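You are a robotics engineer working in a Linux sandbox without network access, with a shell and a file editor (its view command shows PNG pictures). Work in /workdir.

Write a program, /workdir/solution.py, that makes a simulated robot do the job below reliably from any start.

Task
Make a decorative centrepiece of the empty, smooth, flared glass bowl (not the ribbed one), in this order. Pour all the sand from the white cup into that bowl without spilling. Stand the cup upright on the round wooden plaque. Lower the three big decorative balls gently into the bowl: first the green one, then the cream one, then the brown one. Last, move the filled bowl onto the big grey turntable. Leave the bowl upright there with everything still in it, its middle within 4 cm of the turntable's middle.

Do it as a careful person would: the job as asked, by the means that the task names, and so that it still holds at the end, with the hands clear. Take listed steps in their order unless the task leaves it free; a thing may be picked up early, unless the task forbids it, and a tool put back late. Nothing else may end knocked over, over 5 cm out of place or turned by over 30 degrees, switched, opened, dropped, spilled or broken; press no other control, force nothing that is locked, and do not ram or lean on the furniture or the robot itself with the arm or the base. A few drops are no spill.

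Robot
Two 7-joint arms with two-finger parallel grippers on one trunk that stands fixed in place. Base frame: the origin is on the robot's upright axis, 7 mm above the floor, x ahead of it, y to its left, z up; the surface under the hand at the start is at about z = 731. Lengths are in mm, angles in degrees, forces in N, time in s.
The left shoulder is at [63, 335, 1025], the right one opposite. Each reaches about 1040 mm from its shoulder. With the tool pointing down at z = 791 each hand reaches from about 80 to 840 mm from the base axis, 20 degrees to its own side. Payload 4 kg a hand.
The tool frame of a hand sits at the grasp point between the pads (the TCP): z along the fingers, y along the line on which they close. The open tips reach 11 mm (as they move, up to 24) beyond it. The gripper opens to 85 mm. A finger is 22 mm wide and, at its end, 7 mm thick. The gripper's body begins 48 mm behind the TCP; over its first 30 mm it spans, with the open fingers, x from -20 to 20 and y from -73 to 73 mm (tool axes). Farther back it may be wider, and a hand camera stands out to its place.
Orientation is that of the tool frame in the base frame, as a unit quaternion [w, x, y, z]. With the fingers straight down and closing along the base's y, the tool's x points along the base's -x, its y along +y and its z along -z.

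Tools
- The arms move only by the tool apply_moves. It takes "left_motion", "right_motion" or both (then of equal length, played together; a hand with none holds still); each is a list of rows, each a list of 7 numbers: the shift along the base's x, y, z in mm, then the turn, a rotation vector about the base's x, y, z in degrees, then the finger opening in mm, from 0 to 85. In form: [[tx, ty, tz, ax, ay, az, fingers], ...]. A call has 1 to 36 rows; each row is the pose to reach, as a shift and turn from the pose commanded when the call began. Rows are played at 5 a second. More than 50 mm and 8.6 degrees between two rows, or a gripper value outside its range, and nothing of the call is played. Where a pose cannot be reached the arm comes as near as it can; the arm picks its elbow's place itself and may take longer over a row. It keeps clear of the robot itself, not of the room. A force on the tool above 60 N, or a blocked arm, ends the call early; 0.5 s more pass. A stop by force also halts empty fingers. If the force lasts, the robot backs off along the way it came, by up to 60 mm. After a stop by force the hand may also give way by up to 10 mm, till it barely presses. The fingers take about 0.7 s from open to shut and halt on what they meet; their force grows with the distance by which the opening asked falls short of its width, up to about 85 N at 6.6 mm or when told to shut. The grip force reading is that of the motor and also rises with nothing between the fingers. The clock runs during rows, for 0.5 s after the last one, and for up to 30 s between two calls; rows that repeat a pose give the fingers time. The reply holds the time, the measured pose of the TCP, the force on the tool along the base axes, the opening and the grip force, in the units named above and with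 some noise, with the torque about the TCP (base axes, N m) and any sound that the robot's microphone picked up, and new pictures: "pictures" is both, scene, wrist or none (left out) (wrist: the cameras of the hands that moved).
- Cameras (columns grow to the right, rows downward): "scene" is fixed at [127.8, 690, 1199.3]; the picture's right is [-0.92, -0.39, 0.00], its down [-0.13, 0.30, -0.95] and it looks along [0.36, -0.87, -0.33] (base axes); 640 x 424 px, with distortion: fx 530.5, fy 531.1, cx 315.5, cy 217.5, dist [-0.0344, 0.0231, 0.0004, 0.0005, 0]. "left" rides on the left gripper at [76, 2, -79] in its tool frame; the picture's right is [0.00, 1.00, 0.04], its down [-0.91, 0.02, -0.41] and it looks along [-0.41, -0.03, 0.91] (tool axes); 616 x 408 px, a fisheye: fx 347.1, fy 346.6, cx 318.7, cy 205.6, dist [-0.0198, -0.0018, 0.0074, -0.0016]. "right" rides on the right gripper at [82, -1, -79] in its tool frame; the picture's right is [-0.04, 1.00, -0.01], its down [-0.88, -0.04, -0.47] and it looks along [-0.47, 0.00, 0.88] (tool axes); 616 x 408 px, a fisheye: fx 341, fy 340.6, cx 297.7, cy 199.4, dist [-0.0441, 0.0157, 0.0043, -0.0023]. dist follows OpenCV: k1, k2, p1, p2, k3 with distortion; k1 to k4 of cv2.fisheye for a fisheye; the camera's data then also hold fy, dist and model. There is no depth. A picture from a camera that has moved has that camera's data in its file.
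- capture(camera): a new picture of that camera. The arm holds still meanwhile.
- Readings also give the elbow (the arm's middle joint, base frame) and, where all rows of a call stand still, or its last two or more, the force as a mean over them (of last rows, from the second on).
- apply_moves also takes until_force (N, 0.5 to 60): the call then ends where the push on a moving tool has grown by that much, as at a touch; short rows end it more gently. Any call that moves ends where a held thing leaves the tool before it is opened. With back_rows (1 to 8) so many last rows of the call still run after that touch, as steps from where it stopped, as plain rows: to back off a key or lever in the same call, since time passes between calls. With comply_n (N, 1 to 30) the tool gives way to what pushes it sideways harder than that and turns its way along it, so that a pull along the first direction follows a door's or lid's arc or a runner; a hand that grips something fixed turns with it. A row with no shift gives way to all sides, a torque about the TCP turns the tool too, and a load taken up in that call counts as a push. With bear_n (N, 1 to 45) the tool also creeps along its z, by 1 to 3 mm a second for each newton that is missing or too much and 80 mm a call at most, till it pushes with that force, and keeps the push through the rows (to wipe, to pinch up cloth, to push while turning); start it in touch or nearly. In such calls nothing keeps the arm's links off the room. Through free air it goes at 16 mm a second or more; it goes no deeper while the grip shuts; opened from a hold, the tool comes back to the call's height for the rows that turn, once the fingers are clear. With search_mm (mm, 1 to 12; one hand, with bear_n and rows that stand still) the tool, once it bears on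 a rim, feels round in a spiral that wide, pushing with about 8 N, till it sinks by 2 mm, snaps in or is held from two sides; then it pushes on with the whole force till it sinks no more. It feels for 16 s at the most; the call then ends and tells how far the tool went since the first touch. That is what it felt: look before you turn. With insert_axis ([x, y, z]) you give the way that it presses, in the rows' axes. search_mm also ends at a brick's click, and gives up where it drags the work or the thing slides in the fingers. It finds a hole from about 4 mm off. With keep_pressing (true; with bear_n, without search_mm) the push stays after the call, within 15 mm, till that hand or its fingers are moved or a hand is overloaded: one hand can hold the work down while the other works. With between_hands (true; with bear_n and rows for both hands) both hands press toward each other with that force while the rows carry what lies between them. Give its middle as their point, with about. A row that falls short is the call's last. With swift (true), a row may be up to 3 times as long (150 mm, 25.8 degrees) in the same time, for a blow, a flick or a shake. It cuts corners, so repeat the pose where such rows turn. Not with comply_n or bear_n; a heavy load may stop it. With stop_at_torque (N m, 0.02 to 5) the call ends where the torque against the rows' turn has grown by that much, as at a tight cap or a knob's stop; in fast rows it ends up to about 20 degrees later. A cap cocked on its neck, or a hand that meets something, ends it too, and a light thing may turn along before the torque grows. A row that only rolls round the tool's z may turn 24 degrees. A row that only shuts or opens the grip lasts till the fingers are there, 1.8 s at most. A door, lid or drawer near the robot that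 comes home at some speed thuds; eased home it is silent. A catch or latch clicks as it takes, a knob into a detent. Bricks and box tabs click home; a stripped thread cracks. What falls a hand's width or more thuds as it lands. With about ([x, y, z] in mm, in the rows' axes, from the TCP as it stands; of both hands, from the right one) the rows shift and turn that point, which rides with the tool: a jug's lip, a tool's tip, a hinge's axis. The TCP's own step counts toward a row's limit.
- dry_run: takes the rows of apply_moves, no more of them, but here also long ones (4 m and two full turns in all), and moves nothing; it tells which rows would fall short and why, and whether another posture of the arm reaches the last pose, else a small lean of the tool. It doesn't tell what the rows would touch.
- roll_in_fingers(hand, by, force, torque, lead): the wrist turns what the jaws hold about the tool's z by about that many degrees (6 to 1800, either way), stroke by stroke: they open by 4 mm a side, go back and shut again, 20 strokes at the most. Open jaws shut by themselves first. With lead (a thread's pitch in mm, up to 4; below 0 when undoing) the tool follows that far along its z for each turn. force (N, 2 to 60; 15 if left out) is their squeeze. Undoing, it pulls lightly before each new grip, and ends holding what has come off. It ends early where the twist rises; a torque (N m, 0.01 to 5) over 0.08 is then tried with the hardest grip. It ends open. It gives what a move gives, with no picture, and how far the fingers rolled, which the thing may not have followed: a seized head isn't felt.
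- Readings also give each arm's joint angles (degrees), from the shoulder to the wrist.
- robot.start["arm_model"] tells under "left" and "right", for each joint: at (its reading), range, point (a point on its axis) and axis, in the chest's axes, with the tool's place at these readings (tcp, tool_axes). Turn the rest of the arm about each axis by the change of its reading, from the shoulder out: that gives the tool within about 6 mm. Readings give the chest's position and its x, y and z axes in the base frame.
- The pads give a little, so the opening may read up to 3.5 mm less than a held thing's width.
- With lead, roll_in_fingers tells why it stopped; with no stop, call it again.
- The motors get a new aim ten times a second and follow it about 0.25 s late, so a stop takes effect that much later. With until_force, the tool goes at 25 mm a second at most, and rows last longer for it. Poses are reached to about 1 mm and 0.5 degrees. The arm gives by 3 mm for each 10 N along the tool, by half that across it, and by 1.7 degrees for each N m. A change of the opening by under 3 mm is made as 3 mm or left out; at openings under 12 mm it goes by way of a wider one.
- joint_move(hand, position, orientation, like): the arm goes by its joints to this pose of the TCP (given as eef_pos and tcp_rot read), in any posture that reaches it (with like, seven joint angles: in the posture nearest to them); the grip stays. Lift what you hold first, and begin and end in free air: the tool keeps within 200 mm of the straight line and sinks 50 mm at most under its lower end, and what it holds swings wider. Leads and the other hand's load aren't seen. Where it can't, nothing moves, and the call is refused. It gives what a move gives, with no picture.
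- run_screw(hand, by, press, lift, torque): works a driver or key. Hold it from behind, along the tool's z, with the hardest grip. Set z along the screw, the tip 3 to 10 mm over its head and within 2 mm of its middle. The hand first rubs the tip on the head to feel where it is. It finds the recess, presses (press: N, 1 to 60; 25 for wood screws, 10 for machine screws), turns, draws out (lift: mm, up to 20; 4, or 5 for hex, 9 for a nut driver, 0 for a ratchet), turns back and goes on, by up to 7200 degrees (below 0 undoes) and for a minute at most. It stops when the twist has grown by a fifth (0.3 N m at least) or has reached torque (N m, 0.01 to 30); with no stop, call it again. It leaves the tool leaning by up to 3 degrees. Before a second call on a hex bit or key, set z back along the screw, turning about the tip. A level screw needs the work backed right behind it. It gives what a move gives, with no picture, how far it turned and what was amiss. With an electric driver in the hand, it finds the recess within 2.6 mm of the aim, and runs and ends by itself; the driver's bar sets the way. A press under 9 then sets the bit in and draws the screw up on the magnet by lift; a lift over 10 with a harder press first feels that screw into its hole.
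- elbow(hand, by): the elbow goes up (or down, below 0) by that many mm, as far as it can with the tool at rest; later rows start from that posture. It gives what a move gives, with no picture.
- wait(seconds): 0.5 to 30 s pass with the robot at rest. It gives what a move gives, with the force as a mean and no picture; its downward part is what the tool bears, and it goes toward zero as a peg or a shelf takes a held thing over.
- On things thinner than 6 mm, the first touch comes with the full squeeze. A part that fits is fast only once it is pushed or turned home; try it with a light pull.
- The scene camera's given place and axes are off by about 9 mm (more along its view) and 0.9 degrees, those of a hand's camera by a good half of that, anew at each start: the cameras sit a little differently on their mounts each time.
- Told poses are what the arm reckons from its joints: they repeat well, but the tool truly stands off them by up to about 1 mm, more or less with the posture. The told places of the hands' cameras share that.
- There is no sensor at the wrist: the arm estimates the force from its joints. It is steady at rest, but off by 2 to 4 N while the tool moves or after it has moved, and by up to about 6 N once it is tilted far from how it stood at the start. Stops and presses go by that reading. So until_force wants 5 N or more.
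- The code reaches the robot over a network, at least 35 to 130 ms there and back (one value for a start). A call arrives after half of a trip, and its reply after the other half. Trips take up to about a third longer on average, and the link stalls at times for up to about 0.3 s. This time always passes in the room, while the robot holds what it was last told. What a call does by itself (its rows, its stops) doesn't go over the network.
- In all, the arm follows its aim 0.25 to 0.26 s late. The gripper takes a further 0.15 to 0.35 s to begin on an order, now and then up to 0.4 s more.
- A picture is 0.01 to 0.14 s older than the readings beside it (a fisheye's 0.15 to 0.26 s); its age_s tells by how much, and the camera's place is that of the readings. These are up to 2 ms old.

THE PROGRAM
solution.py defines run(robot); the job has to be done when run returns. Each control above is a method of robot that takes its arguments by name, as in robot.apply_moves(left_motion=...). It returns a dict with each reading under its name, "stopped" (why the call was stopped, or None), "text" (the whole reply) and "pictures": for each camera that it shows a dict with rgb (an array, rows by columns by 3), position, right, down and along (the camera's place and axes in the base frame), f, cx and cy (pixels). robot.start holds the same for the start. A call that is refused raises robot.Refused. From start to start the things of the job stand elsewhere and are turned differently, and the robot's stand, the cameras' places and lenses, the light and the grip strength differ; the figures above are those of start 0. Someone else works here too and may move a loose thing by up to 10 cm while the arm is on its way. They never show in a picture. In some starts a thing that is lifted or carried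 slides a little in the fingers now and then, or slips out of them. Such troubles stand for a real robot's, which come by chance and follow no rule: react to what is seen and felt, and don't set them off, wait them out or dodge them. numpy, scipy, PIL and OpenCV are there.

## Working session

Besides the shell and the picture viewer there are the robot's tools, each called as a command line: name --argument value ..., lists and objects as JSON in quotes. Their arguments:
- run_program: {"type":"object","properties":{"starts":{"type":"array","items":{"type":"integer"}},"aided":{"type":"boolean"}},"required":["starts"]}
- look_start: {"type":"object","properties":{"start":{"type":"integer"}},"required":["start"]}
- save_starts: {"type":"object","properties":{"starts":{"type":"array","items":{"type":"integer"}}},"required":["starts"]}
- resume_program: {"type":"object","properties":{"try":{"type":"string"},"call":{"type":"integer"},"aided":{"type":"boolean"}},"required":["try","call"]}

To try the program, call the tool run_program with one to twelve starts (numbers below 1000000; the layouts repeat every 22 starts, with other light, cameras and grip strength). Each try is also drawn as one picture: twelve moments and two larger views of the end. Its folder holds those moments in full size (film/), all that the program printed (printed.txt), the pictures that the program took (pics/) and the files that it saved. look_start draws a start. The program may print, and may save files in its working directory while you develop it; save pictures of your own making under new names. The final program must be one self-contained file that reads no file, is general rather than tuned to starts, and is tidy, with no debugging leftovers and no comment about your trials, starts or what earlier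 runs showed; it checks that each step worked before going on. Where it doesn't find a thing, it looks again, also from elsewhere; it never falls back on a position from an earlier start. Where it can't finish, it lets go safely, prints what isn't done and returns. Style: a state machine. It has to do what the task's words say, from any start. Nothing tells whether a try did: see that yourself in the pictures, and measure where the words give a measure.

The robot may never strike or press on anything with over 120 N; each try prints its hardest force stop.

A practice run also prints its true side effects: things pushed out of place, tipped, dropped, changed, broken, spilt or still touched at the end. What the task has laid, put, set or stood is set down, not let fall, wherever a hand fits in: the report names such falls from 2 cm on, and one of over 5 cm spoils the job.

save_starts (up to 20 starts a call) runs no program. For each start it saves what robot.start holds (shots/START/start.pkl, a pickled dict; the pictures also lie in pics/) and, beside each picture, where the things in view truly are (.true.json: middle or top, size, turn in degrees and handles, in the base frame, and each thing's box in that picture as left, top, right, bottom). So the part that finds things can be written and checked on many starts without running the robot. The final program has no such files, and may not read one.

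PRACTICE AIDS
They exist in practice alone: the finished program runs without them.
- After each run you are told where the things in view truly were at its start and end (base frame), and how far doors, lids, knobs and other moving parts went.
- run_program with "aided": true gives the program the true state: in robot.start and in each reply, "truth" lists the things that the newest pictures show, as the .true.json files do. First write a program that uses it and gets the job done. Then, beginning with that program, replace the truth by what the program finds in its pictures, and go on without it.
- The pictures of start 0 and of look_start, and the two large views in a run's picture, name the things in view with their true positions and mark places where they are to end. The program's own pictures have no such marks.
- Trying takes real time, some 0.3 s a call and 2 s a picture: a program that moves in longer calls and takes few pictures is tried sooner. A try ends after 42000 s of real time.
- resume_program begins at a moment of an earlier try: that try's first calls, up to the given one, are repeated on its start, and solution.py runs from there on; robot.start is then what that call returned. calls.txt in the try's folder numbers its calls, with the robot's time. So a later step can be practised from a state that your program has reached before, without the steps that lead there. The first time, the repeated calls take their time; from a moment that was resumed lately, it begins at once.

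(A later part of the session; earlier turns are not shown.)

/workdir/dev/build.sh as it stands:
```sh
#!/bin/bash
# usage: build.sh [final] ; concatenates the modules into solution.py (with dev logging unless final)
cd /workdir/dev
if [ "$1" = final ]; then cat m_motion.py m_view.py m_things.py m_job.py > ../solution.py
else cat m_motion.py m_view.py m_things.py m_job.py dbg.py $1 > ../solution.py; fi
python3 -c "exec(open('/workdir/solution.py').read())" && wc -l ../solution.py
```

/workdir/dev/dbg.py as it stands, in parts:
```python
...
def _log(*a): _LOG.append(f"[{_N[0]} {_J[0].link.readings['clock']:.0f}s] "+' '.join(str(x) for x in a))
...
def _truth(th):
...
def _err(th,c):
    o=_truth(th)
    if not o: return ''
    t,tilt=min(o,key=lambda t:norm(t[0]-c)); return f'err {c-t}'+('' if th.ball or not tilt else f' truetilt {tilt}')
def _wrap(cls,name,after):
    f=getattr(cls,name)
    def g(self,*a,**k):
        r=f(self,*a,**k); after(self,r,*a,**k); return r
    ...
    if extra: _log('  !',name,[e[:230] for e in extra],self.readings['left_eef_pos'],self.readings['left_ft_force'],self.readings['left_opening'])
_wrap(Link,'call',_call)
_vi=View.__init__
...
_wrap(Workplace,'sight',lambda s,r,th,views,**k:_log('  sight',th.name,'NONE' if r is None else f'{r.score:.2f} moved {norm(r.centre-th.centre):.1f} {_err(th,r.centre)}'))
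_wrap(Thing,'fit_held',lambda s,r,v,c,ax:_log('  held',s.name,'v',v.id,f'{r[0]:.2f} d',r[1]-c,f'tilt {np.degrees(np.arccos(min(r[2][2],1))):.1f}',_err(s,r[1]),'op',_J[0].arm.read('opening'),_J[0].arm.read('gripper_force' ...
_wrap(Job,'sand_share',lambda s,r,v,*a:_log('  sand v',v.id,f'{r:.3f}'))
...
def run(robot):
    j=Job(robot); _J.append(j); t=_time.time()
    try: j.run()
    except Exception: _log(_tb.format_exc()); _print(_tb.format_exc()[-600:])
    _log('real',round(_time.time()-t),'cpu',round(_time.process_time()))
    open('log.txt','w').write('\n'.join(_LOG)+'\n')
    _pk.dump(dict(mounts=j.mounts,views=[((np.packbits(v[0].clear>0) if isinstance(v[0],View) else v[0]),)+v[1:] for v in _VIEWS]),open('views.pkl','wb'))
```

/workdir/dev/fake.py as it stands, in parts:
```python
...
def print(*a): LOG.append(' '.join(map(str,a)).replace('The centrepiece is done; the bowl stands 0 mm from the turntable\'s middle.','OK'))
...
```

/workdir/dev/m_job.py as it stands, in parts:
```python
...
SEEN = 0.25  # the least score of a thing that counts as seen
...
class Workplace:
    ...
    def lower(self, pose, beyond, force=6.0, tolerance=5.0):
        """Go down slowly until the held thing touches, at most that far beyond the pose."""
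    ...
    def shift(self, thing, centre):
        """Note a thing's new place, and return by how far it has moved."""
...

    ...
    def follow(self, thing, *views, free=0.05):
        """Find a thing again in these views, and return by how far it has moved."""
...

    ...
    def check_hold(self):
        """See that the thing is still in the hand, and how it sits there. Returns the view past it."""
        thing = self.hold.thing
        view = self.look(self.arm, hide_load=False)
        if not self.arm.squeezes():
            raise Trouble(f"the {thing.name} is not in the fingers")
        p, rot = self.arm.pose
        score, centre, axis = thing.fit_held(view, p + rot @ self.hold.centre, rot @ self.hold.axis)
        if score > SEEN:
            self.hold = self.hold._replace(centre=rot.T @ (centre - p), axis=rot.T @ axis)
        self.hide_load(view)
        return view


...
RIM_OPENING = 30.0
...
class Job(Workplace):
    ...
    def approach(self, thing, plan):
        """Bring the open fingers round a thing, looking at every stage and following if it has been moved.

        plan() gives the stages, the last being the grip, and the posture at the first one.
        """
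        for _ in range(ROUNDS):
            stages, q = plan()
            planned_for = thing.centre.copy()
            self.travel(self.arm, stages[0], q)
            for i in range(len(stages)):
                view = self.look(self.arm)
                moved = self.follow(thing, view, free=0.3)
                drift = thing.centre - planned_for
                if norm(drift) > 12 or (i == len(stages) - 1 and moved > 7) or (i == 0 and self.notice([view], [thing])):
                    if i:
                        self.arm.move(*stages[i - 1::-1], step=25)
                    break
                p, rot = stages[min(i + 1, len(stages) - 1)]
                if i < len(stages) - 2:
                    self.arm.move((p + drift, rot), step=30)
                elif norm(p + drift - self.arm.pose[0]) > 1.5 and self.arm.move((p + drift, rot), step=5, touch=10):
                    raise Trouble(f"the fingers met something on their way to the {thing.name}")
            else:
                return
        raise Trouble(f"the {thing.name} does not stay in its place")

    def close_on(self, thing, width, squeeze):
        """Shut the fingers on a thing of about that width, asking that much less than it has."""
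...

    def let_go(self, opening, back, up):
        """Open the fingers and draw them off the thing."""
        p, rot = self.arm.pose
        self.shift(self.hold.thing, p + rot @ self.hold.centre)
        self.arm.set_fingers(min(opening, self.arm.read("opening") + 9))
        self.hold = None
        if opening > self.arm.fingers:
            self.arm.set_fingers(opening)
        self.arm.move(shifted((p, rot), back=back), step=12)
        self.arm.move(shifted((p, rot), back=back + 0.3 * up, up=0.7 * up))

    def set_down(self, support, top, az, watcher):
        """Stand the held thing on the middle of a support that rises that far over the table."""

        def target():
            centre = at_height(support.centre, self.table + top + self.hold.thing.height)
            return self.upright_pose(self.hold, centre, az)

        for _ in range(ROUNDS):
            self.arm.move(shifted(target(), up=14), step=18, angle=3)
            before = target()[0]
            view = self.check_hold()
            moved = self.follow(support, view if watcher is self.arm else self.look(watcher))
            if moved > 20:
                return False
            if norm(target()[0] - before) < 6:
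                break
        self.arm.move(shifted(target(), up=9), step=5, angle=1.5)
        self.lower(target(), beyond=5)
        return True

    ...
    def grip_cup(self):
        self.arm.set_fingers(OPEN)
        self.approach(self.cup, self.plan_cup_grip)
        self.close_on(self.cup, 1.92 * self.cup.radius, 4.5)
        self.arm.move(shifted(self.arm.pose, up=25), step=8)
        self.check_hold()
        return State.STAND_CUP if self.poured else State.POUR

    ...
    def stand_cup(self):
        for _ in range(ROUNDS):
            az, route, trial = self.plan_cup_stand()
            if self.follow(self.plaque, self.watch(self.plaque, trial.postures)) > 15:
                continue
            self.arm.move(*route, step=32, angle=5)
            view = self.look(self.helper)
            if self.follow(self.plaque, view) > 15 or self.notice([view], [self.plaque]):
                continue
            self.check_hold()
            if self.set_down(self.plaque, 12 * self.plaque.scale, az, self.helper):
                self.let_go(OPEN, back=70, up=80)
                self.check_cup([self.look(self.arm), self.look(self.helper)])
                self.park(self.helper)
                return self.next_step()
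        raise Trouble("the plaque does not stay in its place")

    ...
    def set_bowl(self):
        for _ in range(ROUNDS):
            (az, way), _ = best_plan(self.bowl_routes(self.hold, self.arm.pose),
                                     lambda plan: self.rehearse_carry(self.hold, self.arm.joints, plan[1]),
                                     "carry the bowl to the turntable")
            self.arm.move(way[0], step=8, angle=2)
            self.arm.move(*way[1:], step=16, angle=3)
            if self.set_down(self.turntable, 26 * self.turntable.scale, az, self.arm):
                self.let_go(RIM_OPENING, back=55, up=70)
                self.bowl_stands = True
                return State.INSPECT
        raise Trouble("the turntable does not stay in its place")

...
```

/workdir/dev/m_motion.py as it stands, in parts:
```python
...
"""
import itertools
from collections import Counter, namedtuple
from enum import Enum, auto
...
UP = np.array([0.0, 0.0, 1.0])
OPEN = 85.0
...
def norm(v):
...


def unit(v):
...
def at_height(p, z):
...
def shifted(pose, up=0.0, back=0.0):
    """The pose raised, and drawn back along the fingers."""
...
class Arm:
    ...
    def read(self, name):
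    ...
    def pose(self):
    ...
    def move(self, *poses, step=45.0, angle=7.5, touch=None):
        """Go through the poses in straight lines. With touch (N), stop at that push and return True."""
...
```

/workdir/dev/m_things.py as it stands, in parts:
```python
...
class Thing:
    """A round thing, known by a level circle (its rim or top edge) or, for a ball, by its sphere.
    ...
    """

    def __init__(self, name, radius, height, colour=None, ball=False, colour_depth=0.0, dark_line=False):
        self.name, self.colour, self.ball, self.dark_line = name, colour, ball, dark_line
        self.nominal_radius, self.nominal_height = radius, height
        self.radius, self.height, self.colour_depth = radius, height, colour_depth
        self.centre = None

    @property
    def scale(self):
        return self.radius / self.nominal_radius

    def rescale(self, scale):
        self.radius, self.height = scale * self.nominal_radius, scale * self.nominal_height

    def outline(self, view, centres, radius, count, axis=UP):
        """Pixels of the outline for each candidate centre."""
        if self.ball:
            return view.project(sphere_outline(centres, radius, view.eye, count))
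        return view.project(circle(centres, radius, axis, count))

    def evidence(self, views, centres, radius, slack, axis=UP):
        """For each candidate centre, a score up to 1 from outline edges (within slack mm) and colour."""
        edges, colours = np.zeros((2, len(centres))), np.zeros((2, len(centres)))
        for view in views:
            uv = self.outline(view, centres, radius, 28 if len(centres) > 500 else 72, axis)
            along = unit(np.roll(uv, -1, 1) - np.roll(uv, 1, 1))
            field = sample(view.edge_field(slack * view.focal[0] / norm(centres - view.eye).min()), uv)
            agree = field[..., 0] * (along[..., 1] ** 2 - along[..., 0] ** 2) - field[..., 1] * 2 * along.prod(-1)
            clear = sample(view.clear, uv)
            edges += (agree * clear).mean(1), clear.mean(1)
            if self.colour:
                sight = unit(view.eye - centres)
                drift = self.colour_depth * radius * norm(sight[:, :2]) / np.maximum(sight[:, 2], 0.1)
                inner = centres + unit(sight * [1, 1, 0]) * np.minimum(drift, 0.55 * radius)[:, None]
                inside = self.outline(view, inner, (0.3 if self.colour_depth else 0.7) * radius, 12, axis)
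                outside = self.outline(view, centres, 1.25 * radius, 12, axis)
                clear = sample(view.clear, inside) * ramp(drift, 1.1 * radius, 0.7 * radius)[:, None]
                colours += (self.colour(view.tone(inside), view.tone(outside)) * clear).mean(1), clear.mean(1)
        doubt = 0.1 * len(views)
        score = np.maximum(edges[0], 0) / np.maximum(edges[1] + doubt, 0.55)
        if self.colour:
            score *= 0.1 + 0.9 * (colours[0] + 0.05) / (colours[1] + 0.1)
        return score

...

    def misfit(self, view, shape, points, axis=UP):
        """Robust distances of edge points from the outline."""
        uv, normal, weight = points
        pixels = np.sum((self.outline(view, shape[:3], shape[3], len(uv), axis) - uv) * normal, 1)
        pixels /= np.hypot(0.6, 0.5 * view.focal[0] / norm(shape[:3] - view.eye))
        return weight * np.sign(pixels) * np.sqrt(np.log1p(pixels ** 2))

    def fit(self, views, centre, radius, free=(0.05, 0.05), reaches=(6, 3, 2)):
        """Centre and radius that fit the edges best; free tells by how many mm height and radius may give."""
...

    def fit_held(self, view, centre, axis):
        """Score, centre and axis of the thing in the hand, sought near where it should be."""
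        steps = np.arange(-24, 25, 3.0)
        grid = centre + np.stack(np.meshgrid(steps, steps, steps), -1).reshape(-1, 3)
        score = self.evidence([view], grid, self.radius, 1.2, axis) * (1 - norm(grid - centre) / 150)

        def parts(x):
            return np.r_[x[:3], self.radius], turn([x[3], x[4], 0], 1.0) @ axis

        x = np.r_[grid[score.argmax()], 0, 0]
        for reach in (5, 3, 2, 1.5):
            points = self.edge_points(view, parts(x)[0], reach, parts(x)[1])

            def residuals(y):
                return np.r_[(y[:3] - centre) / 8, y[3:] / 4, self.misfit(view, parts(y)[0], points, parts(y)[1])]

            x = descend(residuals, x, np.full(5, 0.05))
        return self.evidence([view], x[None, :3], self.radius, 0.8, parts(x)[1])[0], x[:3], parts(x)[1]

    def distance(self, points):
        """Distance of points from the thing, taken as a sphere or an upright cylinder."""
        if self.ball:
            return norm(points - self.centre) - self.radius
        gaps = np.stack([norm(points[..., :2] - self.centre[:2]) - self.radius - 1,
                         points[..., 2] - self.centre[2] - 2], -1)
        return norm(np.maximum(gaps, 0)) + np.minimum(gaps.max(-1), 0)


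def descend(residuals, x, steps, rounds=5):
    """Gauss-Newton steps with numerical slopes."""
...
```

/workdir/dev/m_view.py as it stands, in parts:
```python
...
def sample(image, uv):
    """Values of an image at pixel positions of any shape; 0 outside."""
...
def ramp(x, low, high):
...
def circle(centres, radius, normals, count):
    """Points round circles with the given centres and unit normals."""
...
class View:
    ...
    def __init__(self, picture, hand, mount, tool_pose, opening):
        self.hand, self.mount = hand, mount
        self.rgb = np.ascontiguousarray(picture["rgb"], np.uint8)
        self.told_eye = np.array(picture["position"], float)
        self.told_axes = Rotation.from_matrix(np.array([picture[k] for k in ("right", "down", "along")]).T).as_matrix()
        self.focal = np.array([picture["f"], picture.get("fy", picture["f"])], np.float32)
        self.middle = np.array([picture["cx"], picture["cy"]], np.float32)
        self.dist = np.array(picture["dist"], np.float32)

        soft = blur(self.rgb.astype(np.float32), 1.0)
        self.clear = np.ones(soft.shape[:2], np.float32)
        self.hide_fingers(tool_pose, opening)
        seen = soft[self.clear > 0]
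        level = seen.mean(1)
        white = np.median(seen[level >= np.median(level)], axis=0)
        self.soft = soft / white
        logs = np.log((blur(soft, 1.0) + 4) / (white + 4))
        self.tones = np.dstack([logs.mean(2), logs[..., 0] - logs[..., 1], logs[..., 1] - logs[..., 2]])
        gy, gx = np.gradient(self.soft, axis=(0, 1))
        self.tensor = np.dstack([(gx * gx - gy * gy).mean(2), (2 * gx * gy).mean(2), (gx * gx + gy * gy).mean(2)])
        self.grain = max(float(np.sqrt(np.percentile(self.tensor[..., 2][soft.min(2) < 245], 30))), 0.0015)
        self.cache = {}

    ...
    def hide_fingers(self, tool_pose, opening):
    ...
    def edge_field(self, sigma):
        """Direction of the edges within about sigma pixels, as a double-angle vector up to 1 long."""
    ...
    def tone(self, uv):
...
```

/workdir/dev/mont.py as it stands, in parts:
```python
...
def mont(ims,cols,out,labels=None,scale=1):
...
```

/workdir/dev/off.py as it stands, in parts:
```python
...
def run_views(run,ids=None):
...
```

View /workdir/v/a.png

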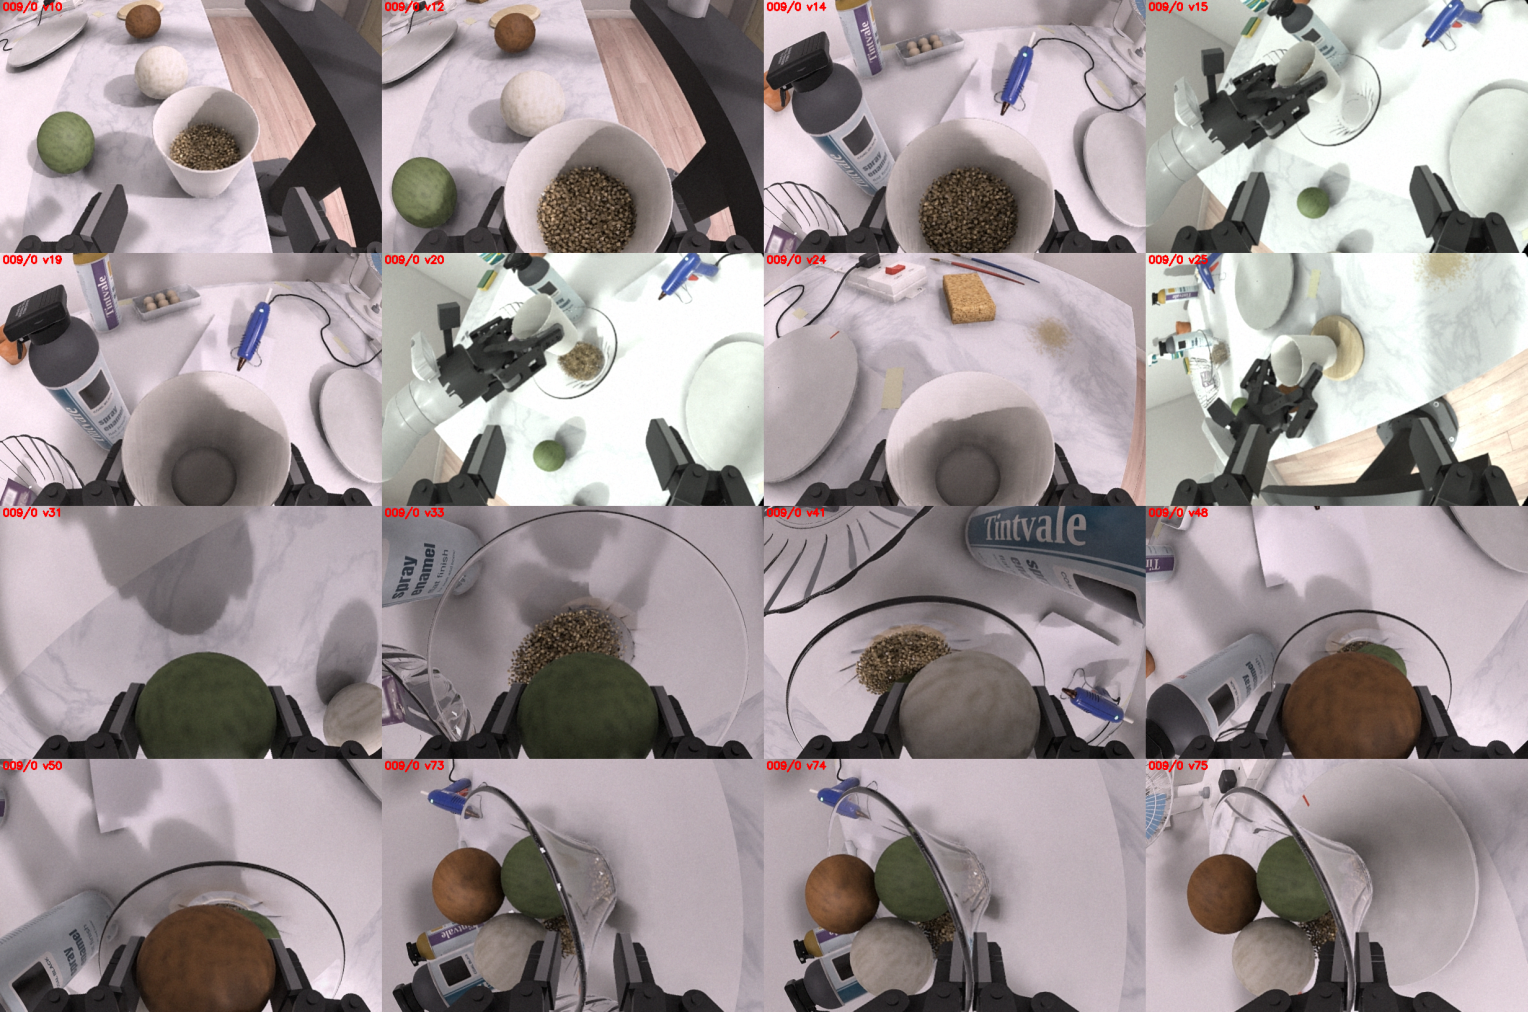

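```bash
cd /workdir/dev; python3 - <<'EOF'
s=open('m_things.py').read()
a=s.index("    def fit_held("); b=s.index("    def distance(self, points):")
s=s[:a]+'''    def fit_held(self, view, pose, centre, axis):
        """Score, centre and axis (tool frame) of the thing in the hand, which may have slid along the pads."""

        def slid(slide):
            rot = Rotation.from_rotvec(slide[..., 3:], degrees=True)
            return slide[..., :3] + rot.apply(centre), rot.apply(axis)

        def placed(slide):
            middle, normal = slid(slide)
            return pose[0] + middle @ pose[1].T, normal @ pose[1].T

        def scores(slides, slack):
            centres, axes = placed(slides)
            score = self.edge_evidence([view], centres, self.radius, slack, axes)
            return score * self.colour_evidence([view], centres, self.radius, 0.94, 1.08) if self.ball else score

        def refined(first):
            slide = first
            for reach in (2.5, 1.5, 1):
                middle, normal = placed(slide)
                points = self.edge_points(view, np.r_[middle, self.radius], reach, normal)

                def residuals(x):
                    middle, normal = placed(x)
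                    return np.r_[(x - first) / [2, 0.6, 2, 1.5, 1.5, 0.6],
                                 self.misfit(view, np.r_[middle, self.radius], points, normal)]

                slide = descend(residuals, slide, np.full(6, 0.05))
            return (scores(slide[None], 0.5)[0], *slid(slide))

        shifts, swings = np.arange(-15, 16, 1.5), [0] if self.ball else np.arange(-24, 25, 4)
        sags = np.arange(-9, 10, 3) if self.dark_line else [0]
        grid = np.stack(np.meshgrid(shifts, 0, shifts, sags, swings, 0), -1).reshape(-1, 6)
        stay, best = refined(np.zeros(6)), refined(grid[np.argmax(scores(grid, 0.9) * (1 - norm(grid) / 80))])
        return best if best[0] > 1.3 * stay[0] else stay

'''+s[b:]
a=s.index("    def evidence("); b=s.index("    def misfit(")
s=s[:a]+'''    def edge_evidence(self, views, centres, radius, slack, axis=UP):
        """For each candidate centre, how much of its outline lies within slack mm of an edge."""
        agreed, seen = 0.0, 0.1 * len(views)
        for view in views:
            uv = self.outline(view, centres, radius, 28 if len(centres) > 500 else 72, axis)
            along = unit(np.roll(uv, -1, 1) - np.roll(uv, 1, 1))
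            field = sample(view.edge_field(slack * view.focal[0] / norm(centres - view.eye).min()), uv)
            agree = field[..., 0] * (along[..., 1] ** 2 - along[..., 0] ** 2) - field[..., 1] * 2 * along.prod(-1)
            clear = sample(view.clear, uv)
            agreed, seen = agreed + (agree * clear).mean(1), seen + clear.mean(1)
        return np.maximum(agreed, 0) / np.maximum(seen, 0.55)

    def colour_evidence(self, views, centres, radius, inner=0.7, outer=1.25):
        """For each candidate centre, how well the colour fits, judged on an inner and an outer ring."""
        agreed, seen = 0.05, 0.1
        for view in views:
            sight = unit(view.eye - centres)
            drift = self.colour_depth * radius * norm(sight[:, :2]) / np.maximum(sight[:, 2], 0.1)
            middles = centres + unit(sight * [1, 1, 0]) * np.minimum(drift, 0.55 * radius)[:, None]
            inside = self.outline(view, middles, (0.3 if self.colour_depth else inner) * radius, 12)
            outside = self.outline(view, centres, outer * radius, 12)
            clear = sample(view.clear, inside) * ramp(drift, 1.1 * radius, 0.7 * radius)[:, None]
            agreed = agreed + (self.colour(view.tone(inside), view.tone(outside)) * clear).mean(1)
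            seen = seen + clear.mean(1)
        return 0.1 + 0.9 * agreed / seen

    def evidence(self, views, centres, radius, slack):
        score = self.edge_evidence(views, centres, radius, slack)
        return score * self.colour_evidence(views, centres, radius) if self.colour else score

    def edge_points(self, view, shape, reach, axis=UP):
        """Picture edges within reach mm of the outline: (pixels, their normals, weights)."""
        uv = self.outline(view, shape[:3], shape[3], 90, axis).astype(float)
        along = unit(np.roll(uv, -1, 0) - np.roll(uv, 1, 0))
        normal = along[:, ::-1] * [1, -1]
        distance, stride = norm(shape[:3] - view.eye), normal
        if self.dark_line:
            stride = normal * np.maximum(1, 280 / norm(circle(shape[:3], shape[3], axis, 90) - view.eye))[:, None]
            distance = max(distance, 280)
        reach = max(2.0, reach * view.focal[0] / distance)
        offsets = np.arange(-np.ceil(reach) - 3, np.ceil(reach) + 3.1, 0.5)
        grid = uv[:, None] + stride[:, None] * offsets[:, None]
        profile = np.mean([sample(view.soft, grid + k * along[:, None]) for k in (-1.5, 0, 1.5)], axis=0)
        offsets = offsets[5:-5]
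        if self.dark_line:
            level = profile.mean(2)
            strength = np.maximum(level[:, :-10] + level[:, 10:] - 2 * level[:, 5:-5], 0) / 5
        else:
            strength = np.sqrt((np.gradient(profile, 0.5, axis=1) ** 2).mean(2))[:, 5:-5]
        inner = strength[:, 1:-1]
        peaks = (inner > strength[:, :-2]) & (inner >= strength[:, 2:])
        merit = peaks * np.sqrt(inner) * np.exp(-(offsets[1:-1] / reach) ** 2)
        i, k = np.arange(len(uv)), merit.argmax(1) + 1
        left, top, right = strength[i, k - 1], strength[i, k], strength[i, k + 1]
        offset = offsets[k] + np.clip(0.25 * (right - left) / np.maximum(2 * top - left - right, 1e-9), -0.5, 0.5)
        weight = ramp(top / view.grain, 1.5, 4.0) * (merit.max(1) > 0) * (sample(view.clear, grid).min(1) > 0.99)
        return uv + stride * offset[:, None], normal, weight

'''+s[b:]
open('m_things.py','w').write(s)

s=open('m_view.py').read()
s=s.replace('''        self.hide_fingers(tool_pose, opening)
''','''        self.hide_fingers(tool_pose, opening)
''')
s=s.replace('''    @property
    def eye(self):''','''    def unmasked(self):
        """This view with no part left out."""
        view = copy.copy(self)
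        view.clear = np.ones_like(self.clear)
        return view

    @property
    def eye(self):''')
open('m_view.py','w').write(s)
s=open('m_motion.py').read()
s=s.replace("import itertools\n","import copy\nimport itertools\n")
open('m_motion.py','w').write(s)
EOF
cat > t5.py <<'EOF'
from off import *
V=run_views('009_start0')
cup=Thing('cup',34.9,83,sand,colour_depth=1.5); bowl=Thing('bowl',86.4,91,dark_line=True)
B=[Thing('b',32.9,33,c,ball=True) for c in (green,cream,brown)]
ims=[]
for th,g,c,ids in ((cup,11,[354.8,111.3,816.2],[12,14,16,19,23,24]),(B[0],30,[498.4,84.1,763.9],[31,32,33]),(B[1],38,[395.6,-9.5,763.9],[39,40,41]),(B[2],46,[437,-167.5,764.6],range(47,56)),(bowl,73,[702,85,823],[74,75])):
    p,R=V[g].pose; ce=R.T@(np.array(c)-p); ax=R.T@UP
    if th is bowl: print('fit',[bowl.fit([V[i]],np.array(c,float),86.4,(0.3,0.05),(4,2.5,2))[0]-c for i in (71,72,73)])
    else: ce[1]=0
    print(th.name,ce,ax*57)
    for i in ids:
        t=time.time(); v=V[i]; s,ce2,ax2=th.fit_held(v.unmasked() if th is cup else v,v.pose,ce,ax)
        print('  ',i,f'{s:.2f}',ce2,ax2*57,f'{time.time()-t:.1f}s')
        if s>0.25: ce,ax=ce2,ax2
        if i in (14,19,33,48,74,75):
            im=v.rgb[:,:,::-1].copy()
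            for u in th.outline(v,v.pose[0]+v.pose[1]@ce2,th.radius,70,v.pose[1]@ax2): cv2.circle(im,tuple(np.round(u).astype(int)),2,(0,0,255),-1)
            ims.append(im)
mont(ims,3,'/workdir/v/a.png',None,0.7)
EOF
python3 t5.py
```

```text
cup [21.9  0.  -7.1] [ 49.4  -0.1 -28.5]
   12 0.79 [20.1  1.3 -4.7] [ 48.4   0.9 -30. ] 0.1s
   14 0.64 [20.2  1.5 -5.3] [ 47.6   1.  -31.3] 0.1s
   16 0.63 [19.9  1.6 -5.1] [ 46.9   1.2 -32.4] 0.1s
   19 0.66 [19.9  1.6 -5.3] [ 46.    1.2 -33.6] 0.1s
   23 0.76 [19.4  1.4 -6. ] [ 45.5   1.  -34.3] 0.1s
   24 0.74 [19.1  1.4 -5.9] [ 45.3   1.8 -34.6] 0.1s
b [-0.3  0.   1.5] [  0.   0. -57.]
   31 0.04 [ 2.7  0.  -0. ] [  0.   0. -57.] 0.0s
   32 0.01 [ 4.2  0.  -1.5] [  0.   0. -57.] 0.0s
   33 0.02 [ 4.2  0.  -1.5] [  0.   0. -57.] 0.0s
b [-0.4  0.   2. ] [  0.1  -0.1 -57. ]
   39 0.03 [1.1 0.  3.5] [  0.1  -0.1 -57. ] 0.0s
   40 0.00 [-0.4  0.   2. ] [  0.1  -0.1 -57. ] 0.0s
   41 0.12 [15.2  0.5 13.9] [  0.1  -0.2 -57. ] 0.0s
b [-0.   0.   1.8] [  0.1   0.1 -57. ]
   47 0.01 [-0.   0.   1.8] [  0.1   0.1 -57. ] 0.0s
   48 0.10 [16.3 -0.4  9.6] [  0.    0.2 -57. ] 0.0s
   49 0.08 [16.2 -0.8 10.5] [  0.    0.3 -57. ] 0.0s
   50 0.01 [-0.   0.   1.8] [  0.1   0.1 -57. ] 0.0s
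   51 0.02 [-0.   0.   1.8] [  0.1   0.1 -57. ] 0.0s
   52 0.13 [15.   0.  13.8] [  0.1   0.1 -57. ] 0.0s
   53 0.00 [-0.   0.   1.8] [  0.1   0.1 -57. ] 0.0s
   54 0.01 [-1.5  0.   4.8] [  0.1   0.1 -57. ] 0.0s
   55 0.03 [-7.5  0.   4.8] [  0.1   0.1 -57. ] 0.0s
fit [array([ 1.4,  8.3, -0.6]), array([ 0.1,  9. , -0.3]), array([-1.3,  6.7,  0.1])]
bowl [  7.7 -65.9  49.6] [  0.1 -39.2 -41.4]
   74 0.36 [ -1.6 -69.7  47.1] [  2.7 -35.9 -44.2] 0.2s
   75 0.34 [ -1.7 -72.   45.7] [  3.1 -33.3 -46.1] 0.2s
```

View /workdir/v/a.png

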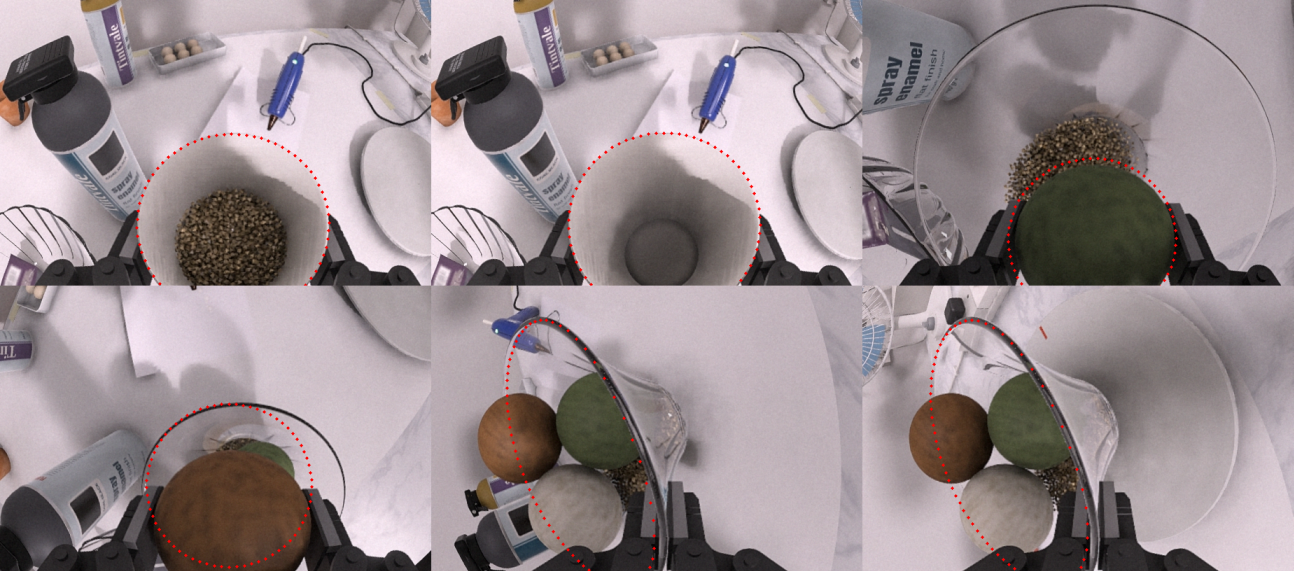

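```bash
cd /workdir/dev; grep -n 'find flared' ../runs/009_start0/log.txt | tail -6 | cut -c1-200; sed -i 's/t=time.time(); v=V\[i\]; /t=time.time(); v=V[i]; v.clear=v.own; /; s/\[702,85,823\]/[703,93,823]/; s/if s>0.25: ce,ax=ce2,ax2/pass/' t5.py; python3 t5.py
```

```text
174:[241 417s]    find flared bowl v [67] 0.74@0 0.23@82 0.21@10 [702.9  92.9 823.3] r 86.4 err [-1.1 -0.1  0.3]
177:[250 431s]    find flared bowl v [68, 69] 0.64@0 0.21@10 0.20@166 [703.4  92.5 823.2] r 86.4 err [-0.6 -0.5  0.2]
189:[257 445s]    find flared bowl v [71] 0.55@0 0.28@63 0.24@19 0.22@51 [703.1  93.3 822.5] r 86.4 err [-0.9  0.3 -0.5]
191:[260 447s]    find flared bowl v [72] 0.48@0 0.29@85 0.21@90 0.11@197 [701.8  93.7 822.3] r 86.4 err [-2.2  0.7 -0.7]
193:[263 452s]    find flared bowl v [73] 0.40@0 0.22@9 0.20@87 0.17@172 [701.1  93.7 822. ] r 86.4 err [-2.9  0.7 -1. ]
207:[286 492s]    find flared bowl v [76, 77] 0.72@0 [ 702.4 -246.2  852.6] r 86.3 err [-0.6 -0.2  4.6]
cup [21.9  0.  -7.1] [ 49.4  -0.1 -28.5]
   12 0.79 [20.1  1.3 -4.7] [ 48.4   0.9 -30. ] 0.1s
   14 0.64 [21.   1.1 -5.3] [ 48.8   0.4 -29.5] 0.1s
   16 0.59 [21.4  0.7 -5.5] [ 49.   -0.1 -29.2] 0.1s
   19 0.64 [21.5  1.1 -4.9] [ 49.    0.5 -29.1] 0.1s
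   23 0.76 [20.5  1.1 -5.2] [ 48.1   0.  -30.5] 0.1s
   24 0.72 [20.4  1.2 -5.1] [ 48.2   0.6 -30.4] 0.1s
b [-0.3  0.   1.5] [  0.   0. -57.]
   31 0.57 [-0.4  1.   1.6] [  0.   -0.2 -57. ] 0.0s
   32 0.40 [-0.3  1.   1.8] [  0.   -0.2 -57. ] 0.0s
   33 0.20 [0.5 0.3 1.3] [  0.  -0. -57.] 0.1s
b [-0.4  0.   2. ] [  0.1  -0.1 -57. ]
   39 0.54 [-3.8  0.9  9.8] [  0.1  -0.3 -57. ] 0.1s
   40 0.30 [-0.   0.9  2.3] [  0.1  -0.3 -57. ] 0.1s
   41 0.30 [0.  1.2 2.2] [  0.1  -0.4 -57. ] 0.1s
b [-0.   0.   1.8] [  0.1   0.1 -57. ]
   47 0.55 [-1.   0.9  3. ] [  0.1  -0.1 -57. ] 0.1s
   48 0.47 [-0.8  1.2  2.8] [  0.1  -0.1 -57. ] 0.1s
   49 0.48 [-1.1  1.2  2.8] [  0.1  -0.1 -57. ] 0.1s
   50 0.49 [-0.8  1.3  2.8] [  0.1  -0.1 -57. ] 0.1s
   51 0.50 [-0.8  1.1  2.8] [  0.1  -0.1 -57. ] 0.1s
   52 0.54 [-0.6  1.4  2.5] [  0.1  -0.2 -57. ] 0.1s
   53 0.52 [-0.9  1.1  2.8] [  0.1  -0.1 -57. ] 0.1s
   54 0.49 [-0.6  1.2  2.8] [  0.1  -0.1 -57. ] 0.1s
   55 0.52 [-1.   1.1  2.9] [  0.1  -0.1 -57. ] 0.1s
fit [array([ 0.4,  0.3, -0.6]), array([-0.9,  1. , -0.3]), array([-2.1,  0.9, -0.1])]
bowl [ -0.2 -64.6  48.3] [  0.1 -39.2 -41.4]
   74 0.29 [ -1.7 -69.4  38.8] [  4.  -33.7 -45.8] 0.2s
   75 0.39 [ -2. -69.  43.] [  2.1 -33.8 -45.9] 0.2s
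```

```bash
cd /workdir/dev; python3 - <<'EOF'
s=open('m_things.py').read()
s=s.replace('''        stay, best = refined(np.zeros(6)), refined(grid[np.argmax(scores(grid, 0.9) * (1 - norm(grid) / 80))])
''','''        if self.ball:
            grid = np.c_[np.outer(np.arange(20), -pose[1][2] * [1, 0, 1]), np.zeros((20, 3))]
        stay, best = refined(np.zeros(6)), refined(grid[np.argmax(scores(grid, 0.9) * (1 - norm(grid) / 80))])
''').replace("shifts, swings = np.arange(-15, 16, 1.5), [0] if self.ball else np.arange(-24, 25, 4)","shifts, swings = np.arange(-15, 16, 1.5), np.arange(-24, 25, 4)")
open('m_things.py','w').write(s)
s=open('m_job.py').read()
s=s.replace('''        p, rot = self.arm.pose
        score, centre, axis = thing.fit_held(view, p + rot @ self.hold.centre, rot @ self.hold.axis)
        if score > SEEN:
            self.hold = self.hold._replace(centre=rot.T @ (centre - p), axis=rot.T @ axis)
''','''        score, centre, axis = thing.fit_held(view.unmasked() if thing is self.cup else view, self.arm.pose, *self.hold[1:3])
        if score > SEEN and norm(centre - self.hold.centre) + 30 * norm(axis - self.hold.axis) > 4:
            self.hold = self.hold._replace(centre=centre, axis=axis)
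''')
s=s.replace("self.close_on(self.cup, 1.92 * self.cup.radius, 4.5)","self.close_on(self.cup, 1.95 * self.cup.radius, 4.0)")
s=s.replace('''        self.arm.move(shifted(target(), up=9), step=5, angle=1.5)
        self.lower(target(), beyond=5)
        return True''','''        self.arm.move(shifted(target(), up=11), step=5, angle=1.5)
        self.lower(target(), beyond=10, tolerance=7)
        return True''')
s=s.replace('''    def let_go(self, opening, back, up):
        """Open the fingers and draw them off the thing."""
        p, rot = self.arm.pose
        self.shift(self.hold.thing, p + rot @ self.hold.centre)
''','''    def let_go(self, opening, back, up, top=None):
        """Open the fingers and draw them off the thing, whose support rises by top over the table."""
        (p, rot), thing = self.arm.pose, self.hold.thing
        centre = p + rot @ self.hold.centre
        self.shift(thing, centre if top is None else at_height(centre, self.table + top + thing.height))
''')
s=s.replace("self.let_go(OPEN, back=70, up=80)","self.let_go(OPEN, back=70, up=80, top=12 * self.plaque.scale)")
s=s.replace("self.let_go(RIM_OPENING, back=55, up=70)","self.let_go(RIM_OPENING, back=55, up=70, top=26 * self.turntable.scale)")
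s=s.replace("moved = self.follow(thing, view, free=0.3)","moved = self.follow(thing, view, free=0.1)")
open('m_job.py','w').write(s)

s=open('dbg.py').read()
s=s.replace('''_wrap(Thing,'fit_held',lambda s,r,v,c,ax:_log('  held',s.name,'v',v.id,f'{r[0]:.2f} d',r[1]-c,f'tilt {np.degrees(np.arccos(min(r[2][2],1))):.1f}',_err(s,r[1]),''','''_wrap(Thing,'fit_held',lambda s,r,v,po,c,ax:_log('  held',s.name,'v',v.id,f'{r[0]:.2f} d',r[1]-c,'' if s.ball else f'tilt {np.degrees(np.arccos(min((po[1]@r[2])[2],1))):.1f}',_err(s,po[0]+po[1]@r[1]),''')
s=s.replace('''_wrap(Link,'call',_call)''','''    _watch(r,name)
_ALL=[]; _HELD=[None,None]
def _watch(r,name):
    T=r.get('truth') or []; j=_J[0]
    _ALL.append(dict(n=_N[0],name=name,**{k:v for k,v in r.items() if k not in ('pictures','arm_model')}))
    p,R=j.arm.pose; hc=None
    if j.hold:
        o=_truth(j.hold.thing) if T else []
        if o:
            hc=min((c for c,_ in o),key=lambda c:norm(c-p)); rel=R.T@(hc-p)
            if _HELD[0] is not j.hold.taken_at: _HELD[:]=j.hold.taken_at,rel
            if norm(rel-_HELD[1])>2.5: _log('TRUE slid',j.hold.thing.name,name,rel-_HELD[1]); _HELD[1]=rel
    for t in T:
        if 'trigger' in t['name'] or not ('centre' in t or 'top' in t): continue
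        c=np.array(t.get('centre',t.get('top')),float); L=_TR.setdefault(t['name'],[])
        if not L or min(norm(c-x) for x in L)>3:
            if L and _N[0]>30 and not (hc is not None and norm(c[:2]-hc[:2])<1): _log('TRUE moved',t['name'],name,c,'by',round(min(norm(c-x) for x in L)))
            if 'ball' not in t['name']: L.clear()
            L.append(c)
_wrap(Link,'call',_call)''')
s=s.replace("_pk.dump(dict(mounts=j.mounts,","_pk.dump(dict(replies=_ALL,mounts=j.mounts,")
open('dbg.py','w').write(s)
EOF
./build.sh; cat > lg.sh <<'EOF'
#!/bin/bash
# lg.sh run [pattern] [width]
grep -E "${2:-TRUE|PRINT| ! |real|Traceback|Error}" /workdir/runs/$1/log.txt | sed -e 's/  */ /g' -e 's/\[ /[/g' -e 's/(left hand): the force on the tool changed by as much as was asked; the commanded pose now lies on the row.s line, as far along as the tool got/touch/' | cut -c1-${3:-260}
EOF
chmod +x lg.sh
```

```text
1647 ../solution.py
```

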